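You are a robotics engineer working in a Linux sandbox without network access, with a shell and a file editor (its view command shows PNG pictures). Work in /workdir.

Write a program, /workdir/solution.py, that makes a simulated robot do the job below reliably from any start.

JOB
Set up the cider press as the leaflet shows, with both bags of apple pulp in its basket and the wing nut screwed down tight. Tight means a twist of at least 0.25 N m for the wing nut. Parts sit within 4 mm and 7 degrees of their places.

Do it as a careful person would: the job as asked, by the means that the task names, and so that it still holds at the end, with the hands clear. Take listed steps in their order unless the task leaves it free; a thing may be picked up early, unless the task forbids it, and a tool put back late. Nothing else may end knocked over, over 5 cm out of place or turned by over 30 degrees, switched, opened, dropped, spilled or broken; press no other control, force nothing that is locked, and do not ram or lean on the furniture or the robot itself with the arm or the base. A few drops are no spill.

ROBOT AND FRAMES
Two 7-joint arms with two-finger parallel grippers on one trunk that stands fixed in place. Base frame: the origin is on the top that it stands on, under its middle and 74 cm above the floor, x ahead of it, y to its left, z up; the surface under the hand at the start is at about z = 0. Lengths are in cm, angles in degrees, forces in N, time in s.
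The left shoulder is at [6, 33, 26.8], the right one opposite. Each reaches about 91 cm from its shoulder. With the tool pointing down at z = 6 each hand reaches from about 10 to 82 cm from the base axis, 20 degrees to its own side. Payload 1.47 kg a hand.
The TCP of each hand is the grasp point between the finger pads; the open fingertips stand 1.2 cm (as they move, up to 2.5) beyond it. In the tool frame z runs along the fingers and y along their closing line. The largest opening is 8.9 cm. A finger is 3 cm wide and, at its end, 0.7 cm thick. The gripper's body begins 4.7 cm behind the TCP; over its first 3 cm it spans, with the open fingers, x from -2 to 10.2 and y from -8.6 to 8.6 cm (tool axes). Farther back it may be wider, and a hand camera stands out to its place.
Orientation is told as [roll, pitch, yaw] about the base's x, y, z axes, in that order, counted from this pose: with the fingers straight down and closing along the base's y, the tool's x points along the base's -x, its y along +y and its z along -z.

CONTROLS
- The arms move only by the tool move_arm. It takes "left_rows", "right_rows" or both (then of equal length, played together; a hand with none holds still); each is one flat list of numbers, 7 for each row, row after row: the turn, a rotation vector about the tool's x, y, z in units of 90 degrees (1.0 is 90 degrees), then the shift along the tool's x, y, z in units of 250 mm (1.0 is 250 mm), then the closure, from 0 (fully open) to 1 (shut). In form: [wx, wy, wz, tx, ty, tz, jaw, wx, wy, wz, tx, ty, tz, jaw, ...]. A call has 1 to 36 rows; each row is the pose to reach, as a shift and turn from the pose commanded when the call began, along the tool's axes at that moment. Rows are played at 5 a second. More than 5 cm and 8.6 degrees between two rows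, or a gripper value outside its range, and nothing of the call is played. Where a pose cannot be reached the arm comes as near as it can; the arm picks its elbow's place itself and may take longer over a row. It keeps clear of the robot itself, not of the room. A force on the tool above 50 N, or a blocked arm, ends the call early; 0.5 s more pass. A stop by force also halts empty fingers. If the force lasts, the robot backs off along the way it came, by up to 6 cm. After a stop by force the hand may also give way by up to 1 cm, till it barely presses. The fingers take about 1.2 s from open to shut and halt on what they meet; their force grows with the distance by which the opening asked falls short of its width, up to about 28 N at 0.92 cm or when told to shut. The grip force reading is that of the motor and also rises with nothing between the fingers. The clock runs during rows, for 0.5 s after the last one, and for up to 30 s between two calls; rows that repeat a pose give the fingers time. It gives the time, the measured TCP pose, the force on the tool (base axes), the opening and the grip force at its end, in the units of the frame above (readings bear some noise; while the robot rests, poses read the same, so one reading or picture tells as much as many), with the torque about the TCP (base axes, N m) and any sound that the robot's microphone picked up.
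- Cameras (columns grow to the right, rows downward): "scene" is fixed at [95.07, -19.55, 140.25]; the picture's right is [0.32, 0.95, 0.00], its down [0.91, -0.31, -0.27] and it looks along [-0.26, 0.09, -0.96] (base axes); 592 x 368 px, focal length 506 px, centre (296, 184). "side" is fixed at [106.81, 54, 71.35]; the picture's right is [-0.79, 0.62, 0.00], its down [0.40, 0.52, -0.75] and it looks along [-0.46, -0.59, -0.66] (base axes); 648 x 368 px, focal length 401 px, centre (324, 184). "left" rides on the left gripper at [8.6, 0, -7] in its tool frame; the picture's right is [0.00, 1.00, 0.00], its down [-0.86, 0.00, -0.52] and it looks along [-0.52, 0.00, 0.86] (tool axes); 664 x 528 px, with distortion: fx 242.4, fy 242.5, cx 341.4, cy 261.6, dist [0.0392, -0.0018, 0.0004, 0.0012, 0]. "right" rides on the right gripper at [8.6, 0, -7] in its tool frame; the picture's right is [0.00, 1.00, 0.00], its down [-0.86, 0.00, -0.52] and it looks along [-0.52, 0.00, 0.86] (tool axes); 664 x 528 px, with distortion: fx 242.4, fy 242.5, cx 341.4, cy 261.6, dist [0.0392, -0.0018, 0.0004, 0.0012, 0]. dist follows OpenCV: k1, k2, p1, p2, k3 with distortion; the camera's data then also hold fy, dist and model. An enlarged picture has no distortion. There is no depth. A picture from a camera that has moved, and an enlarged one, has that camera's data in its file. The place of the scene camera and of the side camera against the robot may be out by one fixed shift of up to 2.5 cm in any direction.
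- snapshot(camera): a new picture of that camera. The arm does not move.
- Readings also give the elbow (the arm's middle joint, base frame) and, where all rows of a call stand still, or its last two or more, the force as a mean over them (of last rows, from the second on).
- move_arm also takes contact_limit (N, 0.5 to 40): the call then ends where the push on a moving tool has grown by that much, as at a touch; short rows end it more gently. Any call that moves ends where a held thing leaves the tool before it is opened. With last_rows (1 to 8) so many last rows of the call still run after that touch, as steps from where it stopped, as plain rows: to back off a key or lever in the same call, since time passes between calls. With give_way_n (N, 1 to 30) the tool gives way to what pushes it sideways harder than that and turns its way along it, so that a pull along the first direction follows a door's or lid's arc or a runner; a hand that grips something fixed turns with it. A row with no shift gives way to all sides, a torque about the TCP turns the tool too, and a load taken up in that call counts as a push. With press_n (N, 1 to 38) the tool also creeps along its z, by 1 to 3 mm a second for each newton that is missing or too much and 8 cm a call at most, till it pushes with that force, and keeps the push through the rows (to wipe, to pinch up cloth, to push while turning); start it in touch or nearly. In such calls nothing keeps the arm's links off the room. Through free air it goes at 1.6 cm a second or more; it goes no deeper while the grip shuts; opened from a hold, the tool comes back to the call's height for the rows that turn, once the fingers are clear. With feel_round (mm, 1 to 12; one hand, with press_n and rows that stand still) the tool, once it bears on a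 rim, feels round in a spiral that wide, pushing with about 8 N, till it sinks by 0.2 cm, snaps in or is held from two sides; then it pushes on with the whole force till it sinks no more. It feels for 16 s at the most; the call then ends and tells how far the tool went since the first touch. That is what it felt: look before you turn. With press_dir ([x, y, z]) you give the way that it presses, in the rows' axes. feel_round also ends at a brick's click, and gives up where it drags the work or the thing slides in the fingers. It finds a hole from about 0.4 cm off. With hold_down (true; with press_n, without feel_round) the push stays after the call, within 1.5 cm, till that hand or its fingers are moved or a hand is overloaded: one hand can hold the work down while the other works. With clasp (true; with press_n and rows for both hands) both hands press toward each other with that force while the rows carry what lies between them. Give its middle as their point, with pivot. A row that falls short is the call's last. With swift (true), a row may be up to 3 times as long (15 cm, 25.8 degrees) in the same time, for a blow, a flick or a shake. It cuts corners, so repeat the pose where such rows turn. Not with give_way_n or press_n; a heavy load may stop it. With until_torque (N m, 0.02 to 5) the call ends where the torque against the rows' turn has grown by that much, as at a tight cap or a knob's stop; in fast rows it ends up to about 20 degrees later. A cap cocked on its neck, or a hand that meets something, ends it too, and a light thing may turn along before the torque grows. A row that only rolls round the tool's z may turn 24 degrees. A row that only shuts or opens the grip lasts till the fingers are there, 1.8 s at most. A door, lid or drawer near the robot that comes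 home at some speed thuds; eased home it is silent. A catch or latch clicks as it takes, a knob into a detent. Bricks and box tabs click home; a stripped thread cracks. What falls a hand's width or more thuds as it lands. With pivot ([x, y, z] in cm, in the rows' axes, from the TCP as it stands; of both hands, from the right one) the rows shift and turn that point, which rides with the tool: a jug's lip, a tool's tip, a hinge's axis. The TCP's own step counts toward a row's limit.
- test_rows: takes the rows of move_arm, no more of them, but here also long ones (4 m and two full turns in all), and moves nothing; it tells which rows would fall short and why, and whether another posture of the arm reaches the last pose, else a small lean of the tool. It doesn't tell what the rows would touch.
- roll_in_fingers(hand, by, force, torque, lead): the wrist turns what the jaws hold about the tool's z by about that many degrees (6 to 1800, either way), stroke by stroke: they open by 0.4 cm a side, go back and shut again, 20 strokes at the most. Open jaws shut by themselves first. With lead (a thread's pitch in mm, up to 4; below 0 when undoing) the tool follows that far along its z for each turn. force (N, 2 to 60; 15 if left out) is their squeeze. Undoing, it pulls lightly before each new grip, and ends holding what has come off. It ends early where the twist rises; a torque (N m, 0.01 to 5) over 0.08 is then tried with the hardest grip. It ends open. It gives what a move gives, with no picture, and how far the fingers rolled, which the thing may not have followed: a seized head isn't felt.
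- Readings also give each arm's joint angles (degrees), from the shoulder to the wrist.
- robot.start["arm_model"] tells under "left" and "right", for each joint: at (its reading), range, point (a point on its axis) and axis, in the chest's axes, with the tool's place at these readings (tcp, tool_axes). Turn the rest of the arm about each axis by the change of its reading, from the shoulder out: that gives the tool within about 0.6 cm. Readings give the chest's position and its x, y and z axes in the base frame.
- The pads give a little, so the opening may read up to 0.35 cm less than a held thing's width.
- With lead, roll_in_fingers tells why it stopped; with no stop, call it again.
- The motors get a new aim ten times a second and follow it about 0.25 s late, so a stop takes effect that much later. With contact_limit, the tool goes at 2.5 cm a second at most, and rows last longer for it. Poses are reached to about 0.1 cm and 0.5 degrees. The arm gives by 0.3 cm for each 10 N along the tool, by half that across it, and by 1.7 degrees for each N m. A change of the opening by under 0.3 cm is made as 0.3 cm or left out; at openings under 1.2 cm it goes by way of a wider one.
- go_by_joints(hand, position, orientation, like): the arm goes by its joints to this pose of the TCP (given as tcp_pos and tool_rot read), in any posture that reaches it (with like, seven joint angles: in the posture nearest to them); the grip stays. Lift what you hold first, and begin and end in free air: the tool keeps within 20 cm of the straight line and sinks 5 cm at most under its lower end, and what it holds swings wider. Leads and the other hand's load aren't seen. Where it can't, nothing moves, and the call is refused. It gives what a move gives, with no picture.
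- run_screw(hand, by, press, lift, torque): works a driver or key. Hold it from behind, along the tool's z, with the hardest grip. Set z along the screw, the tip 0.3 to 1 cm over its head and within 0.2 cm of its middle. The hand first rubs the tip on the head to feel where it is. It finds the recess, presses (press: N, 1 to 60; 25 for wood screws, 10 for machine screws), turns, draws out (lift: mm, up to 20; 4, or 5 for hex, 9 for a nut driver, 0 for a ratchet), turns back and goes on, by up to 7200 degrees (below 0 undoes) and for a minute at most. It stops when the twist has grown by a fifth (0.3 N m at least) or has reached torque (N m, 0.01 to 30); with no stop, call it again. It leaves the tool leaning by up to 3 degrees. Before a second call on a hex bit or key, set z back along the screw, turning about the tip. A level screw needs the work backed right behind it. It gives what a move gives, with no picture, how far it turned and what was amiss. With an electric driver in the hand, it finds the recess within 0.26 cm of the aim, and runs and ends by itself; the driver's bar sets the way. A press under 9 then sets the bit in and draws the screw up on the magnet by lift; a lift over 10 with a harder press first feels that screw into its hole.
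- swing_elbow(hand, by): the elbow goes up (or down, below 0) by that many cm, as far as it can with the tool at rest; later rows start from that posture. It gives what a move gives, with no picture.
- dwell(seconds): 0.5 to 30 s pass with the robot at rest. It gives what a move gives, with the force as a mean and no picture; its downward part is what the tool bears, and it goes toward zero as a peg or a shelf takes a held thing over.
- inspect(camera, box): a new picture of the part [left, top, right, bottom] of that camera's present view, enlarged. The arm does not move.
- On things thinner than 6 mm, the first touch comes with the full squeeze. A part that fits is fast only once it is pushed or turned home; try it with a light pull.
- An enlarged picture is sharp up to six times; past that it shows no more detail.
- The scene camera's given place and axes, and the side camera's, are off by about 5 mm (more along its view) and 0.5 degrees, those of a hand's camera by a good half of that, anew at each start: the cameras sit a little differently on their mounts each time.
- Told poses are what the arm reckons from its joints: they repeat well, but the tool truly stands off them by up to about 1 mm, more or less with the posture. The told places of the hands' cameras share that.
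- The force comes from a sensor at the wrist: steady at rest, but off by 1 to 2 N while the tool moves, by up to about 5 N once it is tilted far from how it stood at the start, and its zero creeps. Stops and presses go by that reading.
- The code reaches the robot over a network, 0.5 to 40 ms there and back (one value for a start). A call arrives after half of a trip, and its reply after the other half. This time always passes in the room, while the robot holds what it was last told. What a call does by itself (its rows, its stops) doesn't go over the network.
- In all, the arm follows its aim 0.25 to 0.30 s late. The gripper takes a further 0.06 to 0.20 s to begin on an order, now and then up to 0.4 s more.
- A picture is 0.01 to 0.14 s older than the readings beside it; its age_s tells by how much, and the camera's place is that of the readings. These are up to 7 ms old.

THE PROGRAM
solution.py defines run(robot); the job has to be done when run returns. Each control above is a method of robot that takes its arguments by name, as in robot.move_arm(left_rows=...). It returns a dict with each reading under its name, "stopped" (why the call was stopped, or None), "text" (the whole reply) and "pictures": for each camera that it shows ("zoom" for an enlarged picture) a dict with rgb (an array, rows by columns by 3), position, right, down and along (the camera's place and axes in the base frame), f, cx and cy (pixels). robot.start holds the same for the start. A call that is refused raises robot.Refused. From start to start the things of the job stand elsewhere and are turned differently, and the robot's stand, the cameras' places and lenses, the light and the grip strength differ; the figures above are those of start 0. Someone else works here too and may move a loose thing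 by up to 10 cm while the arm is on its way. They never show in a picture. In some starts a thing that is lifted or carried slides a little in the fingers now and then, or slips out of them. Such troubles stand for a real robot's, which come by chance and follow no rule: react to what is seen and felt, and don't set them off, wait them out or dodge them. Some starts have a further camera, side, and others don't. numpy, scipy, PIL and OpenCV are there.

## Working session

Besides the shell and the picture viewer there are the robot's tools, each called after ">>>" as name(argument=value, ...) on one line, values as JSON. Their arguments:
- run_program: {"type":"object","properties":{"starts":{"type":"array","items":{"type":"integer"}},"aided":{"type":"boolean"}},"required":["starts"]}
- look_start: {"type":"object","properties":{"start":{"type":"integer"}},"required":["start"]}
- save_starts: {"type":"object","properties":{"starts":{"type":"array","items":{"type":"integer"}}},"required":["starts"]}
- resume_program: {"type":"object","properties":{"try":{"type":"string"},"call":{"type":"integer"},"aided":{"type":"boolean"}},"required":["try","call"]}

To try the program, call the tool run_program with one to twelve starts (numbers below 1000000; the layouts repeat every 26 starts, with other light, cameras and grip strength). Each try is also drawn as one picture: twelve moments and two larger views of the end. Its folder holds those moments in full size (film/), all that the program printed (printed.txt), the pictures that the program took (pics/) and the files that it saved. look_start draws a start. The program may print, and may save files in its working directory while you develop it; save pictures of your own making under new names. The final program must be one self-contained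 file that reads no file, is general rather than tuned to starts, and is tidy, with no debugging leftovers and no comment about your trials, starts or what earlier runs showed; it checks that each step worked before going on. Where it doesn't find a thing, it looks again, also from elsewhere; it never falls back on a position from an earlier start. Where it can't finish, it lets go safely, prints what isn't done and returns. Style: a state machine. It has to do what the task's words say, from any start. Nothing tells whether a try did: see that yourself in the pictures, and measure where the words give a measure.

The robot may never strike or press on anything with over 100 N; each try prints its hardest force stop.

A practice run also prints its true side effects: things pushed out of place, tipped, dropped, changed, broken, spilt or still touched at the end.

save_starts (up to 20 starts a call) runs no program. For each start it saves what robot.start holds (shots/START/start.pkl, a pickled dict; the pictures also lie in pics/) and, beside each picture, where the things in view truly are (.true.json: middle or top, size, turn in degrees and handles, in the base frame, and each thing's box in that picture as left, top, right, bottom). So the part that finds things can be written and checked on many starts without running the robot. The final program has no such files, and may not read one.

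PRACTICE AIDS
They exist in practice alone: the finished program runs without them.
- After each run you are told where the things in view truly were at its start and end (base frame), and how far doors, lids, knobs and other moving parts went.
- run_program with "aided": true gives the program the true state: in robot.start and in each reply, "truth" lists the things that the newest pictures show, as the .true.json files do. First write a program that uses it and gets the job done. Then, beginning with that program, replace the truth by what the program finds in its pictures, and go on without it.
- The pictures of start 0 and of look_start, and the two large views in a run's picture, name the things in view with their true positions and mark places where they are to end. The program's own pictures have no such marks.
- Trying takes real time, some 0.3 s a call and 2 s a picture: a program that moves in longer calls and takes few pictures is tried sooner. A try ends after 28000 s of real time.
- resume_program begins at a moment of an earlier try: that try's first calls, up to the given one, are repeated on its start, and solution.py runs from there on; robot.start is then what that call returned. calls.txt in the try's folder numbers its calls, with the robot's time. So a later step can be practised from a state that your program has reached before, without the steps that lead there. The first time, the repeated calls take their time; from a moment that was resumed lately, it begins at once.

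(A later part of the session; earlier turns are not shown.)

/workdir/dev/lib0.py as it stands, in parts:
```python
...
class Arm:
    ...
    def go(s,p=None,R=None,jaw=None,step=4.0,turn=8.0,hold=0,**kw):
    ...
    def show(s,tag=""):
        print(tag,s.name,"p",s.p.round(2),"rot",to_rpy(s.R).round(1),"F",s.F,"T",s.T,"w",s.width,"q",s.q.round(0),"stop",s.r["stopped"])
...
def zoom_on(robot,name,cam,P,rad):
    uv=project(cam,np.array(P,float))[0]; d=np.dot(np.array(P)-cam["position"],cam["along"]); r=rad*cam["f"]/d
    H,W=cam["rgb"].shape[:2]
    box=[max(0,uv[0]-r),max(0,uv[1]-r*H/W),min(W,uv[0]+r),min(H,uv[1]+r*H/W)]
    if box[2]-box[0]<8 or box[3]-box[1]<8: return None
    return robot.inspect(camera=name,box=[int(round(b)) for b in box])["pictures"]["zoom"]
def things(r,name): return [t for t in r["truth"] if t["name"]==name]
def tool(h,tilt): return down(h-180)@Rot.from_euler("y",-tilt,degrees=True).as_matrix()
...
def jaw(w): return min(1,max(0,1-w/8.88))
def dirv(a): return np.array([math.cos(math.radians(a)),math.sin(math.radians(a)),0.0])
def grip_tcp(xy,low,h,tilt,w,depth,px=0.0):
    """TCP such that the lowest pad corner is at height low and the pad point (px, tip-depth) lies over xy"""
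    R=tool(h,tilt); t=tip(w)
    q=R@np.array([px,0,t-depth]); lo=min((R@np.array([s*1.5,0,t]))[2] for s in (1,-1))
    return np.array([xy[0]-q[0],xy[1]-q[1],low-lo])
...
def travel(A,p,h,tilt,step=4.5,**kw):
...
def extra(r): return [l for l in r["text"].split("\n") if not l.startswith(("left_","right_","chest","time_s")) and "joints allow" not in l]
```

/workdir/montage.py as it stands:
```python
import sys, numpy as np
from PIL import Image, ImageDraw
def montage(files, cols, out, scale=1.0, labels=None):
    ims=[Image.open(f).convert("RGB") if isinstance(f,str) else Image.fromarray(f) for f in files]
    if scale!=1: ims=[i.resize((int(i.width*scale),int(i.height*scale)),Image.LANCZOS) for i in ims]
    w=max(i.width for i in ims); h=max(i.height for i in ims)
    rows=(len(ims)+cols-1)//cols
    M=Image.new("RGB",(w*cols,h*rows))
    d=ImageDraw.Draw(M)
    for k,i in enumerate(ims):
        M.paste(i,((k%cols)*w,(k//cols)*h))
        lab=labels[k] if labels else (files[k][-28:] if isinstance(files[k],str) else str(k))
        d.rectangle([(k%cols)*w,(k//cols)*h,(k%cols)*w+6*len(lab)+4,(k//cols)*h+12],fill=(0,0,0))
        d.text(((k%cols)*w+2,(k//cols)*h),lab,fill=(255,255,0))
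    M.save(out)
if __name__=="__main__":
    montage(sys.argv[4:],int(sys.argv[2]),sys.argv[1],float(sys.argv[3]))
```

```bash
cd /workdir; d=$(ls -d runs/* | tail -1); cat $d/printed.txt | cut -c1-230; tail -1 $d/calls.txt; python3 - <<EOF
import pickle,glob
from montage import montage
log=pickle.load(open("$d/views.pkl","rb"))
import cv2
montage([cv2.resize(l[1]["rgb"],(int(l[1]["rgb"].shape[1]*300/l[1]["rgb"].shape[0]),300),interpolation=cv2.INTER_AREA)[:, max(0,(int(l[1]["rgb"].shape[1]*300/l[1]["rgb"].shape[0])-377)//2):][:,:377] for l in log],5,"v/a.png",1,[l[0] for l in log])
EOF
```

```text
pre right p [ 40.55 -18.69  25.95] rot [  0.1 -36.8 -80.1] F [0.  0.1 0.2] T [ 0.    0.   -0.02] w 4.48 q [ 44.  -7.  -2. 122. -31.  86. -50.] stop None
at right p [ 40.56 -18.67   3.86] rot [  0.  -36.9 -80. ] F [0.3 0.  0.3] T [ 0.03  0.04 -0.03] w 4.48 q [ 41.  16.  -2. 134. -39.  56. -32.] stop None
grip right p [ 40.56 -18.66   3.9 ] rot [  0.  -36.8 -80. ] F [1.1 0.1 1.8] T [ 0.06  0.06 -0.05] w 2.56 q [ 41.  16.  -2. 134. -38.  56. -32.] stop None
27.8
lifted right p [ 40.51 -18.71  28.87] rot [  0.  -36.8 -80. ] F [ 0.3 -0.1 -1.4] T [ 0.04  0.05 -0.03] w 2.56 q [ 41.  -8.   2. 119. -30.  90. -52.] stop None
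over right p [52.99  2.2  26.53] rot [  0.1 -37.3 -30.2] F [-0.1 -0.1 -1.5] T [0.02 0.02 0.01] w 2.56 q [ 47.  16.   2.  99. -42.  65. -82.] stop None
   drain over {'name': 'drain plate', 'centre': [54.0, 1.7, 24.2], 'yaw': 143.0, 'tilt': 1, 'foot_top_z': [22.9, 25.5]}
thread right p [53.03  2.21 22.44] rot [  0.  -37.2 -30.2] F [ 0.2 -0.1 -1.4] T [0.03 0.06 0.  ] w 2.56 q [ 47.  18.   2. 102. -44.  61. -79.] stop None
[]
down right p [53.07  2.28  7.98] rot [  0.  -37.3 -30.1] F [-0.2  0.   0.5] T [-0.03  0.03 -0.01] w 2.56 q [ 47.  31.  -0. 106. -53.  48. -64.] stop stopped in row 16 (right hand): the force on the tool changed by as much as was a
["stopped in row 16 (right hand): the force on the tool changed by as much as was asked; the commanded pose now lies on the row's line, as far along as the tool got"] bottom z 4.492910295406501
   drain down {'name': 'drain plate', 'centre': [54.1, 1.7, 5.7], 'yaw': 143.0, 'tilt': 0, 'foot_top_z': [4.5, 6.9]}
   drain done {'name': 'press pan', 'centre': [54.5, 1.7, 11.1], 'yaw': 92.0, 'tilt': 0, 'foot_top_z': [-0.2, 22.4]}
   drain done {'name': 'drain plate', 'centre': [54.1, 1.7, 5.7], 'yaw': 142.0, 'tilt': 0, 'foot_top_z': [4.5, 6.9]}
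pre right p [ 48.53 -34.68  29.95] rot [ 0.2 21.9 93. ] F [ 0.3  0.  -0.1] T [ 0.    0.04 -0.02] w 3.04 q [ 17. -10.  -7. 117. -24.  76. 103.] stop None
at right p [ 48.41 -34.56  10.57] rot [ 0.2 22.  93.2] F [ 0.3 -0.1  0.2] T [ 0.02  0.04 -0.03] w 3.01 q [ 14.   4.  -8. 135. -30.  46. 116.] stop None
grip right p [ 48.4  -34.56  10.56] rot [ 0.4 22.  93.3] F [-0.3 -0.2  0.4] T [ 0.01  0.17 -0.04] w 1.15 q [ 14.   4.  -8. 135. -30.  47. 116.] stop None
lifted right p [ 48.5  -34.55  26.57] rot [ 0.3 21.9 93.2] F [ 0.2  0.  -1.7] T [-0.01  0.07 -0.03] w 1.15 q [ 15.  -9.  -6. 122. -24.  71. 105.] stop None
   basket lifted {'name': 'basket half', 'centre': [40.6, -35.4, 5.4], 'yaw': 93.0, 'tilt': 0, 'foot_top_z': [0.4, 10.4]}
   basket lifted {'name': 'basket half', 'centre': [51.4, -34.8, 21.5], 'yaw': 93.0, 'tilt': 1, 'foot_top_z': [16.4, 26.5]}
over right p [60.17  1.3  16.27] rot [ -0.3  22.3 -88.2] F [ 0.2  0.  -1.6] T [-0.01 -0.01  0.01] w 1.15 q [ 30.  30.  -4.  90.  28.  54. -81.] stop None
   basket over {'name': 'basket half', 'centre': [40.6, -35.4, 5.4], 'yaw': 93.0, 'tilt': 0, 'foot_top_z': [0.4, 10.4]}
   basket over {'name': 'basket half', 'centre': [57.1, 1.9, 11.2], 'yaw': -89.0, 'tilt': 5, 'foot_top_z': [5.4, 16.9]}
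down right p [60.16  1.36 15.45] rot [ -0.4  22.3 -88.2] F [ 0.   0.  -1.6] T [-0.01 -0.05  0.  ] w 1.15 q [ 30.  31.  -4.  91.  28.  53. -82.] stop stopped in row 4 (right hand): the force on the tool changed by as much as was as
["stopped in row 4 (right hand): the force on the tool changed by as much as was asked; the commanded pose now lies on the row's line, as far along as the tool got"] bottom z 5.18296705371861
   basket done {'name': 'press pan', 'centre': [54.5, 1.7, 11.1], 'yaw': 92.0, 'tilt': 0, 'foot_top_z': [-0.2, 22.4]}
   basket done {'name': 'basket half', 'centre': [40.6, -35.4, 5.4], 'yaw': 93.0, 'tilt': 0, 'foot_top_z': [0.4, 10.4]}
   basket done {'name': 'basket half', 'centre': [57.8, 1.8, 9.5], 'yaw': -88.0, 'tilt': 0, 'foot_top_z': [4.5, 14.5]}
pre right p [ 38.06 -35.99  30.06] rot [  0.   22.  -86.8] F [ 0.2  0.2 -0.2] T [-0.01  0.03  0.01] w 3.01 q [  10.  -28.  -24.  131.   10.   81. -106.] stop None
at right p [ 38.1  -36.1   10.73] rot [  0.   22.1 -86.8] F [0.2 0.1 0. ] T [-0.02  0.02  0.01] w 2.96 q [  14.  -13.  -31.  151.   19.   49. -123.] stop None
grip right p [ 38.08 -36.11  10.73] rot [ -0.3  22.  -86.9] F [-0.7  0.   0.3] T [-0.04  0.15  0.01] w 1.15 q [  14.  -13.  -31.  151.   19.   49. -123.] stop None
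lifted right p [ 38.08 -36.06  26.65] rot [ -0.1  22.1 -86.8] F [ 0.  0. -2.] T [0.02 0.04 0.  ] w 1.12 q [  10.  -28.  -26.  136.   10.   76. -108.] stop None
   basket lifted {'name': 'basket half', 'centre': [41.2, -35.4, 21.6], 'yaw': 93.0, 'tilt': 4, 'foot_top_z': [16.3, 26.9]}
   basket lifted {'name': 'basket half', 'centre': [57.8, 1.8, 9.5], 'yaw': -88.0, 'tilt': 0, 'foot_top_z': [4.5, 14.5]}
over right p [47.67  0.89 16.23] rot [  0.2  22.  -87.7] F [-0.3  0.1 -1.9] T [-0.04  0.07  0.  ] w 1.12 q [ 28.  10.   6. 120.  27.  41. -78.] stop None
   basket over {'name': 'basket half', 'centre': [50.8, 1.6, 11.1], 'yaw': 92.0, 'tilt': 4, 'foot_top_z': [5.8, 16.5]}
   basket over {'name': 'basket half', 'centre': [57.8, 1.8, 9.5], 'yaw': -88.0, 'tilt': 0, 'foot_top_z': [4.5, 14.5]}
down right p [47.62  0.95 15.48] rot [  0.   22.  -87.9] F [-1.  -0.2 -1.9] T [-0.02  0.19 -0.02] w 1.12 q [ 27.  11.   7. 120.  28.  40. -78.] stop stopped in row 4 (right hand): the force on the tool changed by as much as was as
["stopped in row 4 (right hand): the force on the tool changed by as much as was asked; the commanded pose now lies on the row's line, as far along as the tool got"] bottom z 5.212967053718613
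   basket done {'name': 'press pan', 'centre': [54.5, 1.7, 11.1], 'yaw': 92.0, 'tilt': 0, 'foot_top_z': [-0.2, 22.4]}
   basket done {'name': 'basket half', 'centre': [50.7, 1.6, 10.4], 'yaw': 92.0, 'tilt': 6, 'foot_top_z': [5.0, 15.7]}
   basket done {'name': 'basket half', 'centre': [57.8, 1.8, 9.5], 'yaw': -88.0, 'tilt': 0, 'foot_top_z': [4.5, 14.5]}
71 82.5 s inspect
```

View /workdir/v/a.png

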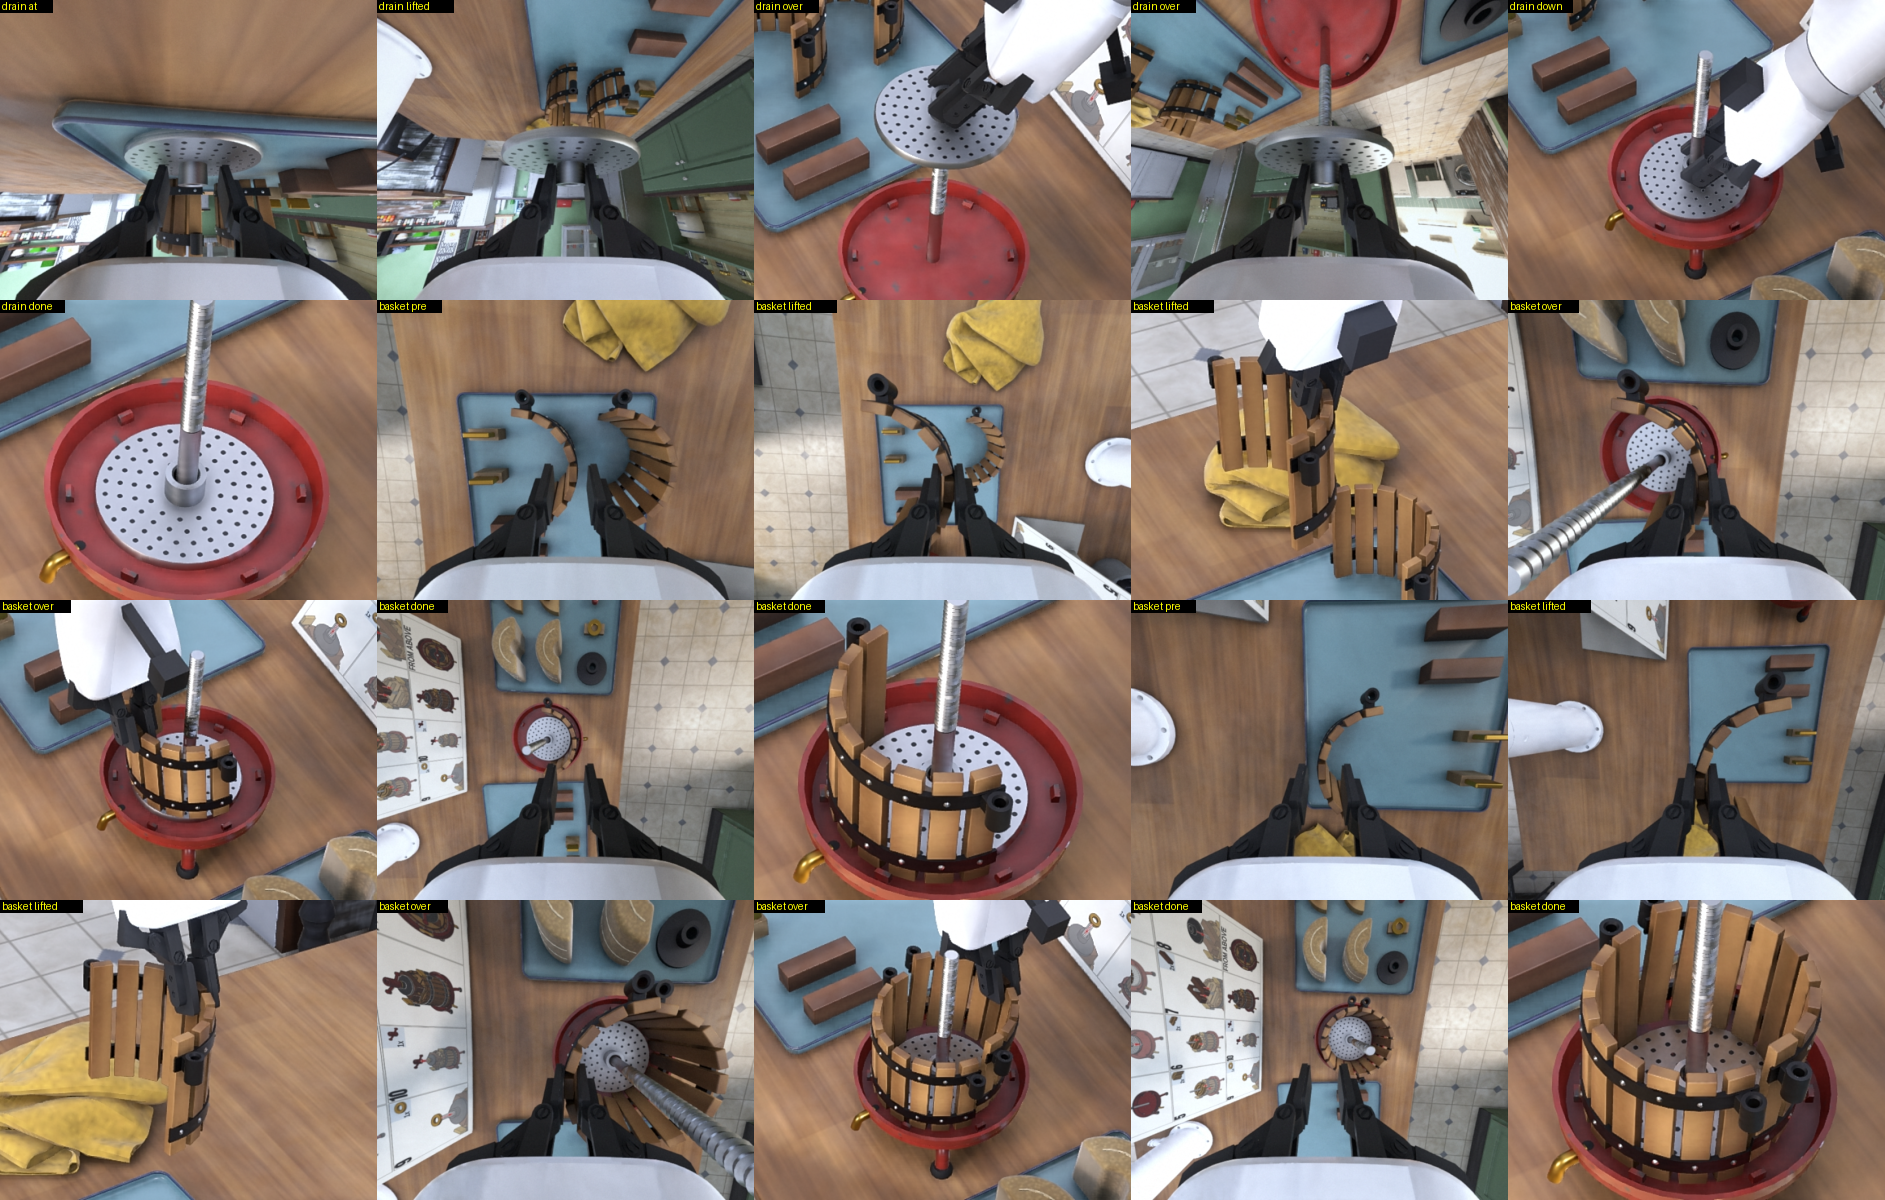

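```bash
cd /workdir
cat > dev/e5.py <<'EOF'
def run(robot):
    A=Arm(robot,"right")
    def state(near):
        r=robot.snapshot(camera="right")
        return min(things(r,"basket half"),key=lambda t:np.linalg.norm(np.array(t["centre"][:2])-near[:2]))
    b=things(robot.start,"basket half")[1]
    A.go(jaw=jaw(3)); travel(A,[50,-35,25],93,0)
    for t,d in [(0,0.9),(0,2.6),(0,3.7),(-15,1.3),(-15,3.9),(-25,1.5),(-22,4.2)]:
        c=np.array(b["centre"]); ap=b["yaw"]+90; o=c-3.55*dirv(ap); h=ap-90
        g=grip_tcp(o+6.28*dirv(ap),10.4-d,h,t,1.0,d/2)
        A.go(g+5*Z,tool(h,t)); A.go(g+1*Z); A.go(g,hold=1); A.go(jaw=1); A.go(g+3*Z,hold=1); w=A.width
        s=state(c); 
        A.go(g+13*Z); A.go(R=tool(h+40,t)); A.go(R=tool(h,t)); A.go(g+3*Z,hold=2); s2=state(c)
        print(t,d,"w",w,A.width,*[(np.round(np.array(s["centre"])-c-3*Z,1).tolist(),s["yaw"]-b["yaw"],s["tilt"],round(np.diff(s["foot_top_z"])[0],1)) for s in (s,s2)])
        A.go(g+0.1*Z,step=1); A.go(jaw=jaw(3)); A.go(g+6*Z); b=state(c)
EOF
cat dev/lib0.py dev/e5.py > solution.py
```

```text
(no output)
```

>>> run_program(starts=[10], aided=true)

```text
start 10: the program ran to its end; ended at 108 s after 107 calls; force stops 0; side effects: none; picture: runs/008_start10/film.png
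truly, at the start (base frame, cm): press pan middle [54.5, 1.7, 11.1], turned 92.0 degrees; drain plate middle [40.7, -19.7, 1.6], turned 93.0 degrees; basket half middle [40.6, -35.4, 5.4], turned 93.0 degrees; lock staple middle [62.0, -38.0, 2.7], turned 93.0 degrees; apple pulp bag middle [44.6, 22.0, 3.9], turned 90.0 degrees; half-moon plate middle [44.1, 38.0, 1.8], turned 90.0 degrees; press block middle [56.9, -21.8, 1.7], turned 93.0 degrees; basket half middle [51.1, -34.8, 5.4], turned 93.0 degrees; lock staple middle [61.6, -31.0, 2.7], turned 93.0 degrees; apple pulp bag middle [54.1, 22.0, 3.9], turned 90.0 degrees; half-moon plate middle [53.1, 38.0, 1.8], turned 90.0 degrees; press block middle [56.5, -15.8, 1.7], turned 93.0 degrees; thrust plate middle [64.8, 20.5, 1.4], turned 90.0 degrees; brass washer middle [64.8, 29.5, 1.4], turned 90.0 degrees; wing nut middle [64.5, 39.5, 2.0], turned 90.0 degrees; press leaflet middle [19.9, 5.7, 13.3], turned 87.0 degrees
truly, at the end (base frame, cm): press pan middle [54.5, 1.7, 11.1], turned 92.0 degrees; drain plate middle [40.7, -19.7, 1.6], turned 93.0 degrees; basket half middle [40.6, -35.4, 5.4], turned 93.0 degrees; lock staple middle [62.0, -38.0, 2.7], turned 93.0 degrees; apple pulp bag middle [44.6, 22.0, 3.9], turned 90.0 degrees; half-moon plate middle [44.1, 38.0, 1.8], turned 90.0 degrees; press block middle [56.9, -21.8, 1.7], turned 93.0 degrees; basket half middle [53.0, -35.0, 5.4], turned 92.0 degrees; lock staple middle [61.6, -31.0, 2.7], turned 93.0 degrees; apple pulp bag middle [54.1, 22.0, 3.9], turned 90.0 degrees; half-moon plate middle [53.1, 38.0, 1.8], turned 90.0 degrees; press block middle [56.5, -15.8, 1.7], turned 93.0 degrees; thrust plate middle [64.8, 20.5, 1.4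], turned 90.0 degrees; brass washer middle [64.8, 29.5, 1.4], turned 90.0 degrees; wing nut middle [64.5, 39.5, 2.0], turned 90.0 degrees; basket tray middle [50.3, -28.7, 1.5], turned 93.0 degrees
0 0.9 w 0.96 0.96 ([0.2, 0.0, 0.0], 0.0, 0, np.float64(10.0)) ([0.1, 0.0, 0.0], 0.0, 0, np.float64(10.0))
0 2.6 w 1.04 1.04 ([0.2, 0.0, 0.1], 0.0, 0, np.float64(10.1)) ([0.2, 0.0, 0.0], 0.0, 0, np.float64(10.0))
0 3.7 w 1.09 1.09 ([0.2, -0.2, -1.6], 1.0, 2, np.float64(10.6)) ([0.2, -0.2, -1.6], 1.0, 1, np.float64(10.4))
-15 1.3 w 0.99 0.99 ([0.3, 0.0, 0.2], 0.0, 3, np.float64(10.4)) ([0.3, 0.0, 0.2], 0.0, 3, np.float64(10.5))
-15 3.9 w 1.15 1.15 ([0.1, 0.0, 0.0], 0.0, 0, np.float64(10.0)) ([0.1, 0.0, 0.0], 0.0, 0, np.float64(10.0))
-25 1.5 w 0.99 0.99 ([0.7, 0.0, 0.3], -1.0, 7, np.float64(10.9)) ([0.7, 0.0, 0.4], -1.0, 7, np.float64(10.8))
-22 4.2 w 1.25 1.25 ([0.1, 0.1, 0.1], 0.0, 0, np.float64(10.0)) ([0.1, 0.1, 0.0], 0.0, 0, np.float64(10.0))
```

```bash
cd /workdir
cat > dev/e6.py <<'EOF'
LOG=[]
def run(robot):
    L,Rr=Arm(robot,"left"),Arm(robot,"right")
    sp=2; axis=np.array([54.5,1.7,0])-0.45*dirv(sp)
    def tr(r,name,near):
        c=things(r,name)
        if not c: return None
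        t=min(c,key=lambda t:np.linalg.norm(np.array(t["centre"])-near)); return t
    def rel(t): 
        if t is None: return None
        return (Rot.from_euler("z",-sp,degrees=True).apply(np.array(t["centre"])-axis).round(2).tolist(),t["yaw"],t["tilt"],t["foot_top_z"])
    def own(A,tag):
        r=robot.snapshot(camera=A.name); LOG.append((tag,r["pictures"][A.name],r["truth"],A.p.copy(),A.R.copy(),A.width)); return r
    def see(tag,P=None,rad=24):
        z=zoom_on(robot,"side",robot.start["pictures"]["side"],axis+14*Z if P is None else P,rad); LOG.append((tag,z,None))
    def job(A,name,k,coff,gp,low,dh,t,wopen,w,depth,tgt,tyaw,zrel,ztop,px=0,yaw=None,wrel=None,lim=4,side=0,release=True):
        T=things(robot.start,name)[k]; yaw=T["yaw"]+90 if yaw is None else yaw
        o=np.array([*T["centre"][:2],T["foot_top_z"][0]])-coff*dirv(yaw); h=yaw+dh
        g=grip_tcp(o+gp[0]*dirv(yaw)+gp[1]*dirv(yaw+90),o[2]+low,h,t,w,depth,px); off=g-o
        A.go([*A.cp[:2],max(A.cp[2],30)],jaw=jaw(wopen)); travel(A,[*g[:2],30],h,t); A.go(g+5*Z); own(A,name+" pre"); A.go(g+1*Z); r=A.go(g,step=1,contact_limit=5)
        if r["stopped"]: A.show("HIT")
        r=A.go(jaw=1); w1=A.width; A.go(g+(ztop-o[2])*Z,hold=2); print(name,"w",w1,A.width,"F",A.F,"grip",r[A.name+"_grip_force"],extra(r))
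        h2=h+tyaw-yaw; off2=Rot.from_euler("z",h2-h,degrees=True).apply(off); P=axis+tgt[0]*dirv(sp)+tgt[1]*dirv(sp+90)
        travel(A,P+off2+ztop*Z+side*dirv(tyaw),h2,t); zo=min(ztop,max(zrel+2,15 if "bag" in name else 0)) if coff or tgt!=(0,0) else ztop
        A.go(P+off2+zo*Z+side*dirv(tyaw)); A.go(P+off2+zo*Z,hold=1); r=own(A,name+" over"); s=tr(r,name,P+zo*Z); print("  over",rel(s))
        if s:
            err=np.array(s["centre"])-(P+coff*dirv(tyaw)+(zo+T["size"][2]/2)*Z); 
            if np.linalg.norm(err)>0.25: print("  correcting",err.round(2)); off2=off2-err; A.go(P+off2+zo*Z)
        r=A.go(P+off2+zrel*Z,step=0.5,contact_limit=lim); print("  down: bottom z %.2f"%(A.p-off2)[2],"F",A.F,r["stopped"] and r["stopped"][:60]); see(name+" down")
        if not release: return
        r=A.go(jaw=jaw(wrel or wopen),hold=2); print("  open",extra(r),A.F); A.go(A.cp-4*A.cR[:,2]); A.go([*A.cp[:2],30]); r=own(A,name+" done"); print("  done",rel(tr(r,name,P+zrel*Z)))
    L.go([40,38,38])
    job(Rr,"drain plate",0,0,(0,0),0.65,100,37,4.5,2.6,1.2,(0,0),50,4,23,px=-0.3,yaw=0)
    job(Rr,"basket half",1,3.55,(6.28,0),6.1,90,-18,3,1.2,2,(0,0),sp,4,24,side=1,wrel=2.3)
    job(Rr,"basket half",0,3.55,(6.28,0),6.1,-90,-18,3,1.2,2,(0,0),sp+180,4,24,side=1,wrel=2.3)
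    for k,s in ((0,-1),(1,1)):
        job(Rr,"lock staple",k,0,(0,0),2.75,-90*0+180*0,0,2.2,0.8,0.7,(0,8*s),sp+0,11.9,24,yaw=3,wrel=1.8)
    travel(Rr,[40,-38,36],0,0)
    job(L,"apple pulp bag",1,2.95,(2.8,3.3),5.6,90,0,7,5,0.7,(0,0),sp,9.1,24,wrel=6.0)
    job(L,"apple pulp bag",0,2.95,(2.8,3.3),5.6,90,0,7,5,0.7,(0,0),sp+180,9.1,24,wrel=6.0)
    job(L,"half-moon plate",1,2.95,(3.0,-1.0),1.35,90,-30,3,1.5,0.9,(0,0),sp,11.5,24,wrel=2.2)
    job(L,"half-moon plate",0,2.95,(3.0,1.0),1.35,-90,-30,3,1.5,0.9,(0,0),sp+180,11.5,24,wrel=2.2)
    travel(L,[40,38,36],0,0)
    for k,s in ((0,1),(1,-1)):
        job(Rr,"press block",k,0,(2.7,0),1.0,0,0,4.2,2.6,0.8,(0,2.4*s),sp,14,24,yaw=3,wrel=3.3)
    travel(Rr,[40,-38,36],0,0)
    job(L,"thrust plate",0,0,(0,0),0.75,0,0,4.5,2.9,0.7,(0,0),-40,17,23.2,yaw=0)
    job(L,"brass washer",0,0,(0,0),-0.3,0,0,4.8,3.4,0.7,(0,0),-40,19,23.2,yaw=0)
    job(L,"wing nut",0,0,(0,0),1.8,90,0,4.8,3.2,0.7,(0,0),-90,19,23.2,yaw=0,release=False)
    pickle.dump(LOG,open("views.pkl","wb"))
EOF
cat dev/lib0.py dev/e6.py > solution.py; cat > dev/sheet.py <<'EOF'
import pickle,sys,cv2
sys.path.insert(0,"/workdir")
from montage import montage
log=pickle.load(open(sys.argv[1],"rb")); log=[l for l in log if any(k in l[0] for k in sys.argv[2].split(","))]
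def fit(im,H=290,W=370):
    w=int(im.shape[1]*H/im.shape[0]); im=cv2.resize(im,(w,H),interpolation=cv2.INTER_AREA); a=max(0,(w-W)//2); return im[:,a:a+W]
montage([fit(l[1]["rgb"]) for l in log],5,"/workdir/v/a.png",1,[l[0] for l in log])
EOF
```

```text
(no output)
```

>>> run_program(starts=[10], aided=true)

```text
start 10: the program ran to its end; ended at 351 s after 261 calls; force stops 5, the hardest at 148 N; side effects: press nut is still touched; picture: runs/009_start10/film.png
truly, at the start (base frame, cm): press pan middle [54.5, 1.7, 11.1], turned 92.0 degrees; drain plate middle [40.7, -19.7, 1.6], turned 93.0 degrees; basket half middle [40.6, -35.4, 5.4], turned 93.0 degrees; lock staple middle [62.0, -38.0, 2.7], turned 93.0 degrees; apple pulp bag middle [44.6, 22.0, 3.9], turned 90.0 degrees; half-moon plate middle [44.1, 38.0, 1.8], turned 90.0 degrees; press block middle [56.9, -21.8, 1.7], turned 93.0 degrees; basket half middle [51.1, -34.8, 5.4], turned 93.0 degrees; lock staple middle [61.6, -31.0, 2.7], turned 93.0 degrees; apple pulp bag middle [54.1, 22.0, 3.9], turned 90.0 degrees; half-moon plate middle [53.1, 38.0, 1.8], turned 90.0 degrees; press block middle [56.5, -15.8, 1.7], turned 93.0 degrees; thrust plate middle [64.8, 20.5, 1.4], turned 90.0 degrees; brass washer middle [64.8, 29.5, 1.4], turned 90.0 degrees; wing nut middle [64.5, 39.5, 2.0], turned 90.0 degrees; press leaflet middle [19.9, 5.7, 13.3], turned 87.0 degrees
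truly, at the end (base frame, cm): press pan middle [53.0, 10.4, 11.1], turned 60.0 degrees; drain plate middle [52.6, 10.5, 5.7], turned 133.0 degrees; basket half middle [33.9, 2.5, 3.6], turned 82.0 degrees; lock staple middle [56.9, 38.3, 0.8], turned -60.0 degrees; apple pulp bag middle [41.4, -1.7, 4.1], turned 105.0 degrees; half-moon plate middle [47.6, 38.2, 1.8], turned 87.0 degrees; press block middle [55.6, 14.5, 6.4], turned -125.0 degrees; basket half middle [58.8, 23.5, 4.0], turned -27.0 degrees; lock staple middle [43.8, 22.1, 0.8], turned -57.0 degrees; apple pulp bag middle [58.1, 25.4, 4.0], turned -27.0 degrees; half-moon plate middle [38.4, 13.1, 1.9], turned 91.0 degrees; press block middle [54.9, 8.0, 6.4], turned -55.0 degrees; thrust plate middle [68.0, 20.9, 1.4], turned 101.0 degrees; brass washer middle [66.2, 28.1, 0.6], turned -83.0 degrees; wing nut middle [54.0, 1.6, 20.5], turned -44.0 degrees; press leaflet middle [19.2, 5.7, 13.3], turned 86.0 degrees
0.2 -0.1  0.1] grip 22.4 ['stops so far: 3, the hardest at 148 N']
  over ([14.29, 15.13, 1.4], 100.0, 0, [0.4, 2.4])
  correcting [ 13.75  15.62 -22.8 ]
  down: bottom z 3.50 F [0.1 0.2 0.1] None
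  open ['stops so far: 3, the hardest at 148 N'] [ 0.   0.  -0.1]
  done ([14.29, 15.13, 1.4], 100.0, 0, [0.4, 2.4])
SHORT time_s: 307.0
left_tcp_pos: [72.85, 38.75, 16.37]
left_tool_rot: [0.2, 0.1, 179.9]
left_wrist_force: [0.3, 0.3, 0.0]
left_wrist_torque: [-0.04, 0.01, 0.0]
left_gripper_width: 4.83
left_grip_force: 0.1
left_joint angles: [143.9, -63.5, -110.8, 58.8, -56.6, 87.5, 17.0]
left_elbow: [30.78, 45.0, 38.21]
right_tcp_pos: [39.85, -37.95, 35.94]
right_tool_rot: [0.1, 0.2, -179.9]
right_wrist_force: [0.0, 0.5, -0.1]
right_wrist_torque: [-0.07, 0.01, -0.01]
right_gripper_width: 3.28
right_grip_force: 0.3
right_joint angles: [17.6, -28.1, -19.2, 120.2, -9.0, 86.4, 1.0]
right_elbow: [-2.5, -37.51, 55.0]
left joints allow a turn about the tool's z of: [190.0, -160.0]
chest position: [0.01, -0.01, 26.81]
chest axes: [[1.0, 0.0, 0.0], [0.0, 1.0, 0.0], [0.0, 0.0, 1.0]]
stops so far: 3, the hardest at 148 N
brass washer w 2.59 0.0 F [ 0.1  0.4 -0.1] grip 27.9 ['stops so far: 4, the hardest at 148 N']
  over ([12.71, 24.29, 0.6], -82.0, 180, [0.4, 0.8])
  correcting [ 11.85  24.72 -22.8 ]
  down: bottom z 2.62 F [0.1 0.2 0.1] None
  open ['stops so far: 4, the hardest at 148 N'] [0.1 0.2 0. ]
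  done ([12.71, 24.29, 0.6], -82.0, 180, [0.4, 0.8])
SHORT time_s: 335.8
left_tcp_pos: [72.68, 57.2, 13.56]
left_tool_rot: [0.2, -0.1, -89.9]
left_wrist_force: [0.3, 0.3, 0.0]
left_wrist_torque: [-0.04, 0.02, 0.0]
left_gripper_width: 4.77
left_grip_force: 0.1
left_joint angles: [143.9, -71.0, -120.1, 34.7, -54.8, 89.7, 83.5]
left_elbow: [31.7, 46.19, 33.89]
right_tcp_pos: [39.87, -37.95, 35.94]
right_tool_rot: [0.1, 0.2, -179.9]
right_wrist_force: [0.1, 0.5, -0.2]
right_wrist_torque: [-0.07, 0.02, 0.0]
right_gripper_width: 3.28
right_grip_force: 0.1
right_joint angles: [17.6, -28.2, -19.2, 120.3, -9.0, 86.4, 1.0]
right_elbow: [-2.5, -37.51, 55.0]
left joints allow a turn about the tool's z of: [260.0, -90.0]
chest position: [0.01, -0.01, 26.81]
chest axes: [[1.0, 0.0001, 0.0], [-0.0001, 1.0, 0.0], [0.0, 0.0, 1.0]]
stops so far: 4, the hardest at 148 N
wing nut w 3.12 3.07 F [ 0.2  0.  -1.7] grip 27.9 ['stops so far: 5, the hardest at 148 N']
  over ([1.15, -0.02, 24.7], -44.0, 2, [22.9, 26.4])
  correcting [ 1.15  0.02 -0.1 ]
  down: bottom z 18.82 F [ 0.  -0.2 -1.6] None
```

```bash
cd /workdir; d=$(ls -d runs/* | tail -1); head -45 $d/printed.txt | cut -c1-200; tail -1 $d/calls.txt; python3 dev/sheet.py $d/views.pkl down
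```

```text
drain plate w 2.56 2.56 F [ 0.3  0.  -1.5] grip 28.0 []
  over ([0.05, 0.01, 24.2], 143.0, 0, [23.0, 25.4])
  down: bottom z 4.54 F [ 0.1  0.2 -1.6] stopped in row 2 (right hand): the force on the tool changed
  open [] [0.2 0.1 0. ]
  done ([0.05, 0.11, 5.7], 139.0, 0, [4.5, 6.9])
basket half w 1.25 1.25 F [ 0.4  0.  -1.5] grip 27.7 []
  over ([3.55, -0.11, 10.9], -88.0, 0, [5.9, 15.9])
  down: bottom z 4.57 F [ 0.1 -0.1 -1.5] stopped in row 4 (right hand): the force on the tool changed
  open [] [ 0.2  0.  -0.1]
  done ([3.55, -0.01, 9.5], -88.0, 0, [4.5, 14.5])
basket half w 1.2 1.2 F [ 0.2  0.1 -1.9] grip 28.1 []
  over ([3.55, -0.01, 9.5], -88.0, 0, [4.5, 14.5])
  correcting [ 7.1   0.24 -1.5 ]
  down: bottom z 4.00 F [ 0.3  0.  -1.8] None
  open [] [ 0.2  0.1 -0.1]
  done ([3.55, -0.01, 9.5], -88.0, 0, [4.5, 14.5])
lock staple w 0.8 0.8 F [ 0.2  0.1 -0.6] grip 28.5 []
  over ([0.17, -8.1, 16.0], 92.0, 0, [13.9, 18.1])
  down: bottom z 11.86 F [ 0.3  0.  -0.4] None
  open [] [0.3 0.1 0.2]
  done ([-0.03, -8.09, 13.3], 93.0, 7, [11.0, 15.6])
lock staple w 0.8 0.8 F [ 0.1  0.1 -0.5] grip 27.5 []
  over ([0.13, 7.92, 16.0], 92.0, 0, [13.9, 18.1])
  down: bottom z 11.81 F [ 0.4  0.1 -0.5] None
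  open [] [0.3 0.2 0. ]
  done ([0.03, 7.92, 13.3], 91.0, 7, [11.0, 15.6])
HIT left p [54.26 18.63  8.61] rot [ 0.   0.4 90.1] F [ 0.2 -1.   3. ] T [-0.24 -0.01  0.02] w 7.01 q [ 45.  20. -30. 120.  15.  44. -84.] stop stopped in row 1 (left hand): the force on the tool chan
apple pulp bag w 4.8 4.77 F [ 0.   0.1 -3. ] grip 25.6 []
  over ([2.85, -0.18, 17.8], -88.0, 0, [14.3, 21.4])
  correcting [-0.1  -0.19 -0.7 ]
  down: bottom z 8.75 F [-0.3  0.3 -2.8] None
  open [] [-0.1  0.1 -0.2]
  done ([3.25, 0.0, 10.1], -94.0, 9, [6.1, 14.1])
apple pulp bag w 4.88 4.88 F [ 0.   0.3 -3.1] grip 26.5 []
  over ([-2.95, -0.08, 18.3], 92.0, 0, [14.8, 21.8])
  down: bottom z 8.76 F [-0.2  0.  -2.9] None
  open [] [ 0.1  0.3 -0.3]
  done ([3.25, 0.0, 10.1], -93.0, 9, [6.0, 14.3])
half-moon plate w 1.6 1.6 F [ 0.   0.2 -0.8] grip 27.7 []
SHORT time_s: 199.0
left_tcp_pos: [56.84, 0.85, 27.79]
left_tool_rot: [0.0, 30.6, -92.0]
left_wrist_force: [0.0, -0.3, -0.6]
left_wrist_torque: [0.05, -0.01, -0.04]
left_gripper_width: 1.6
261 351.2 s inspect
```

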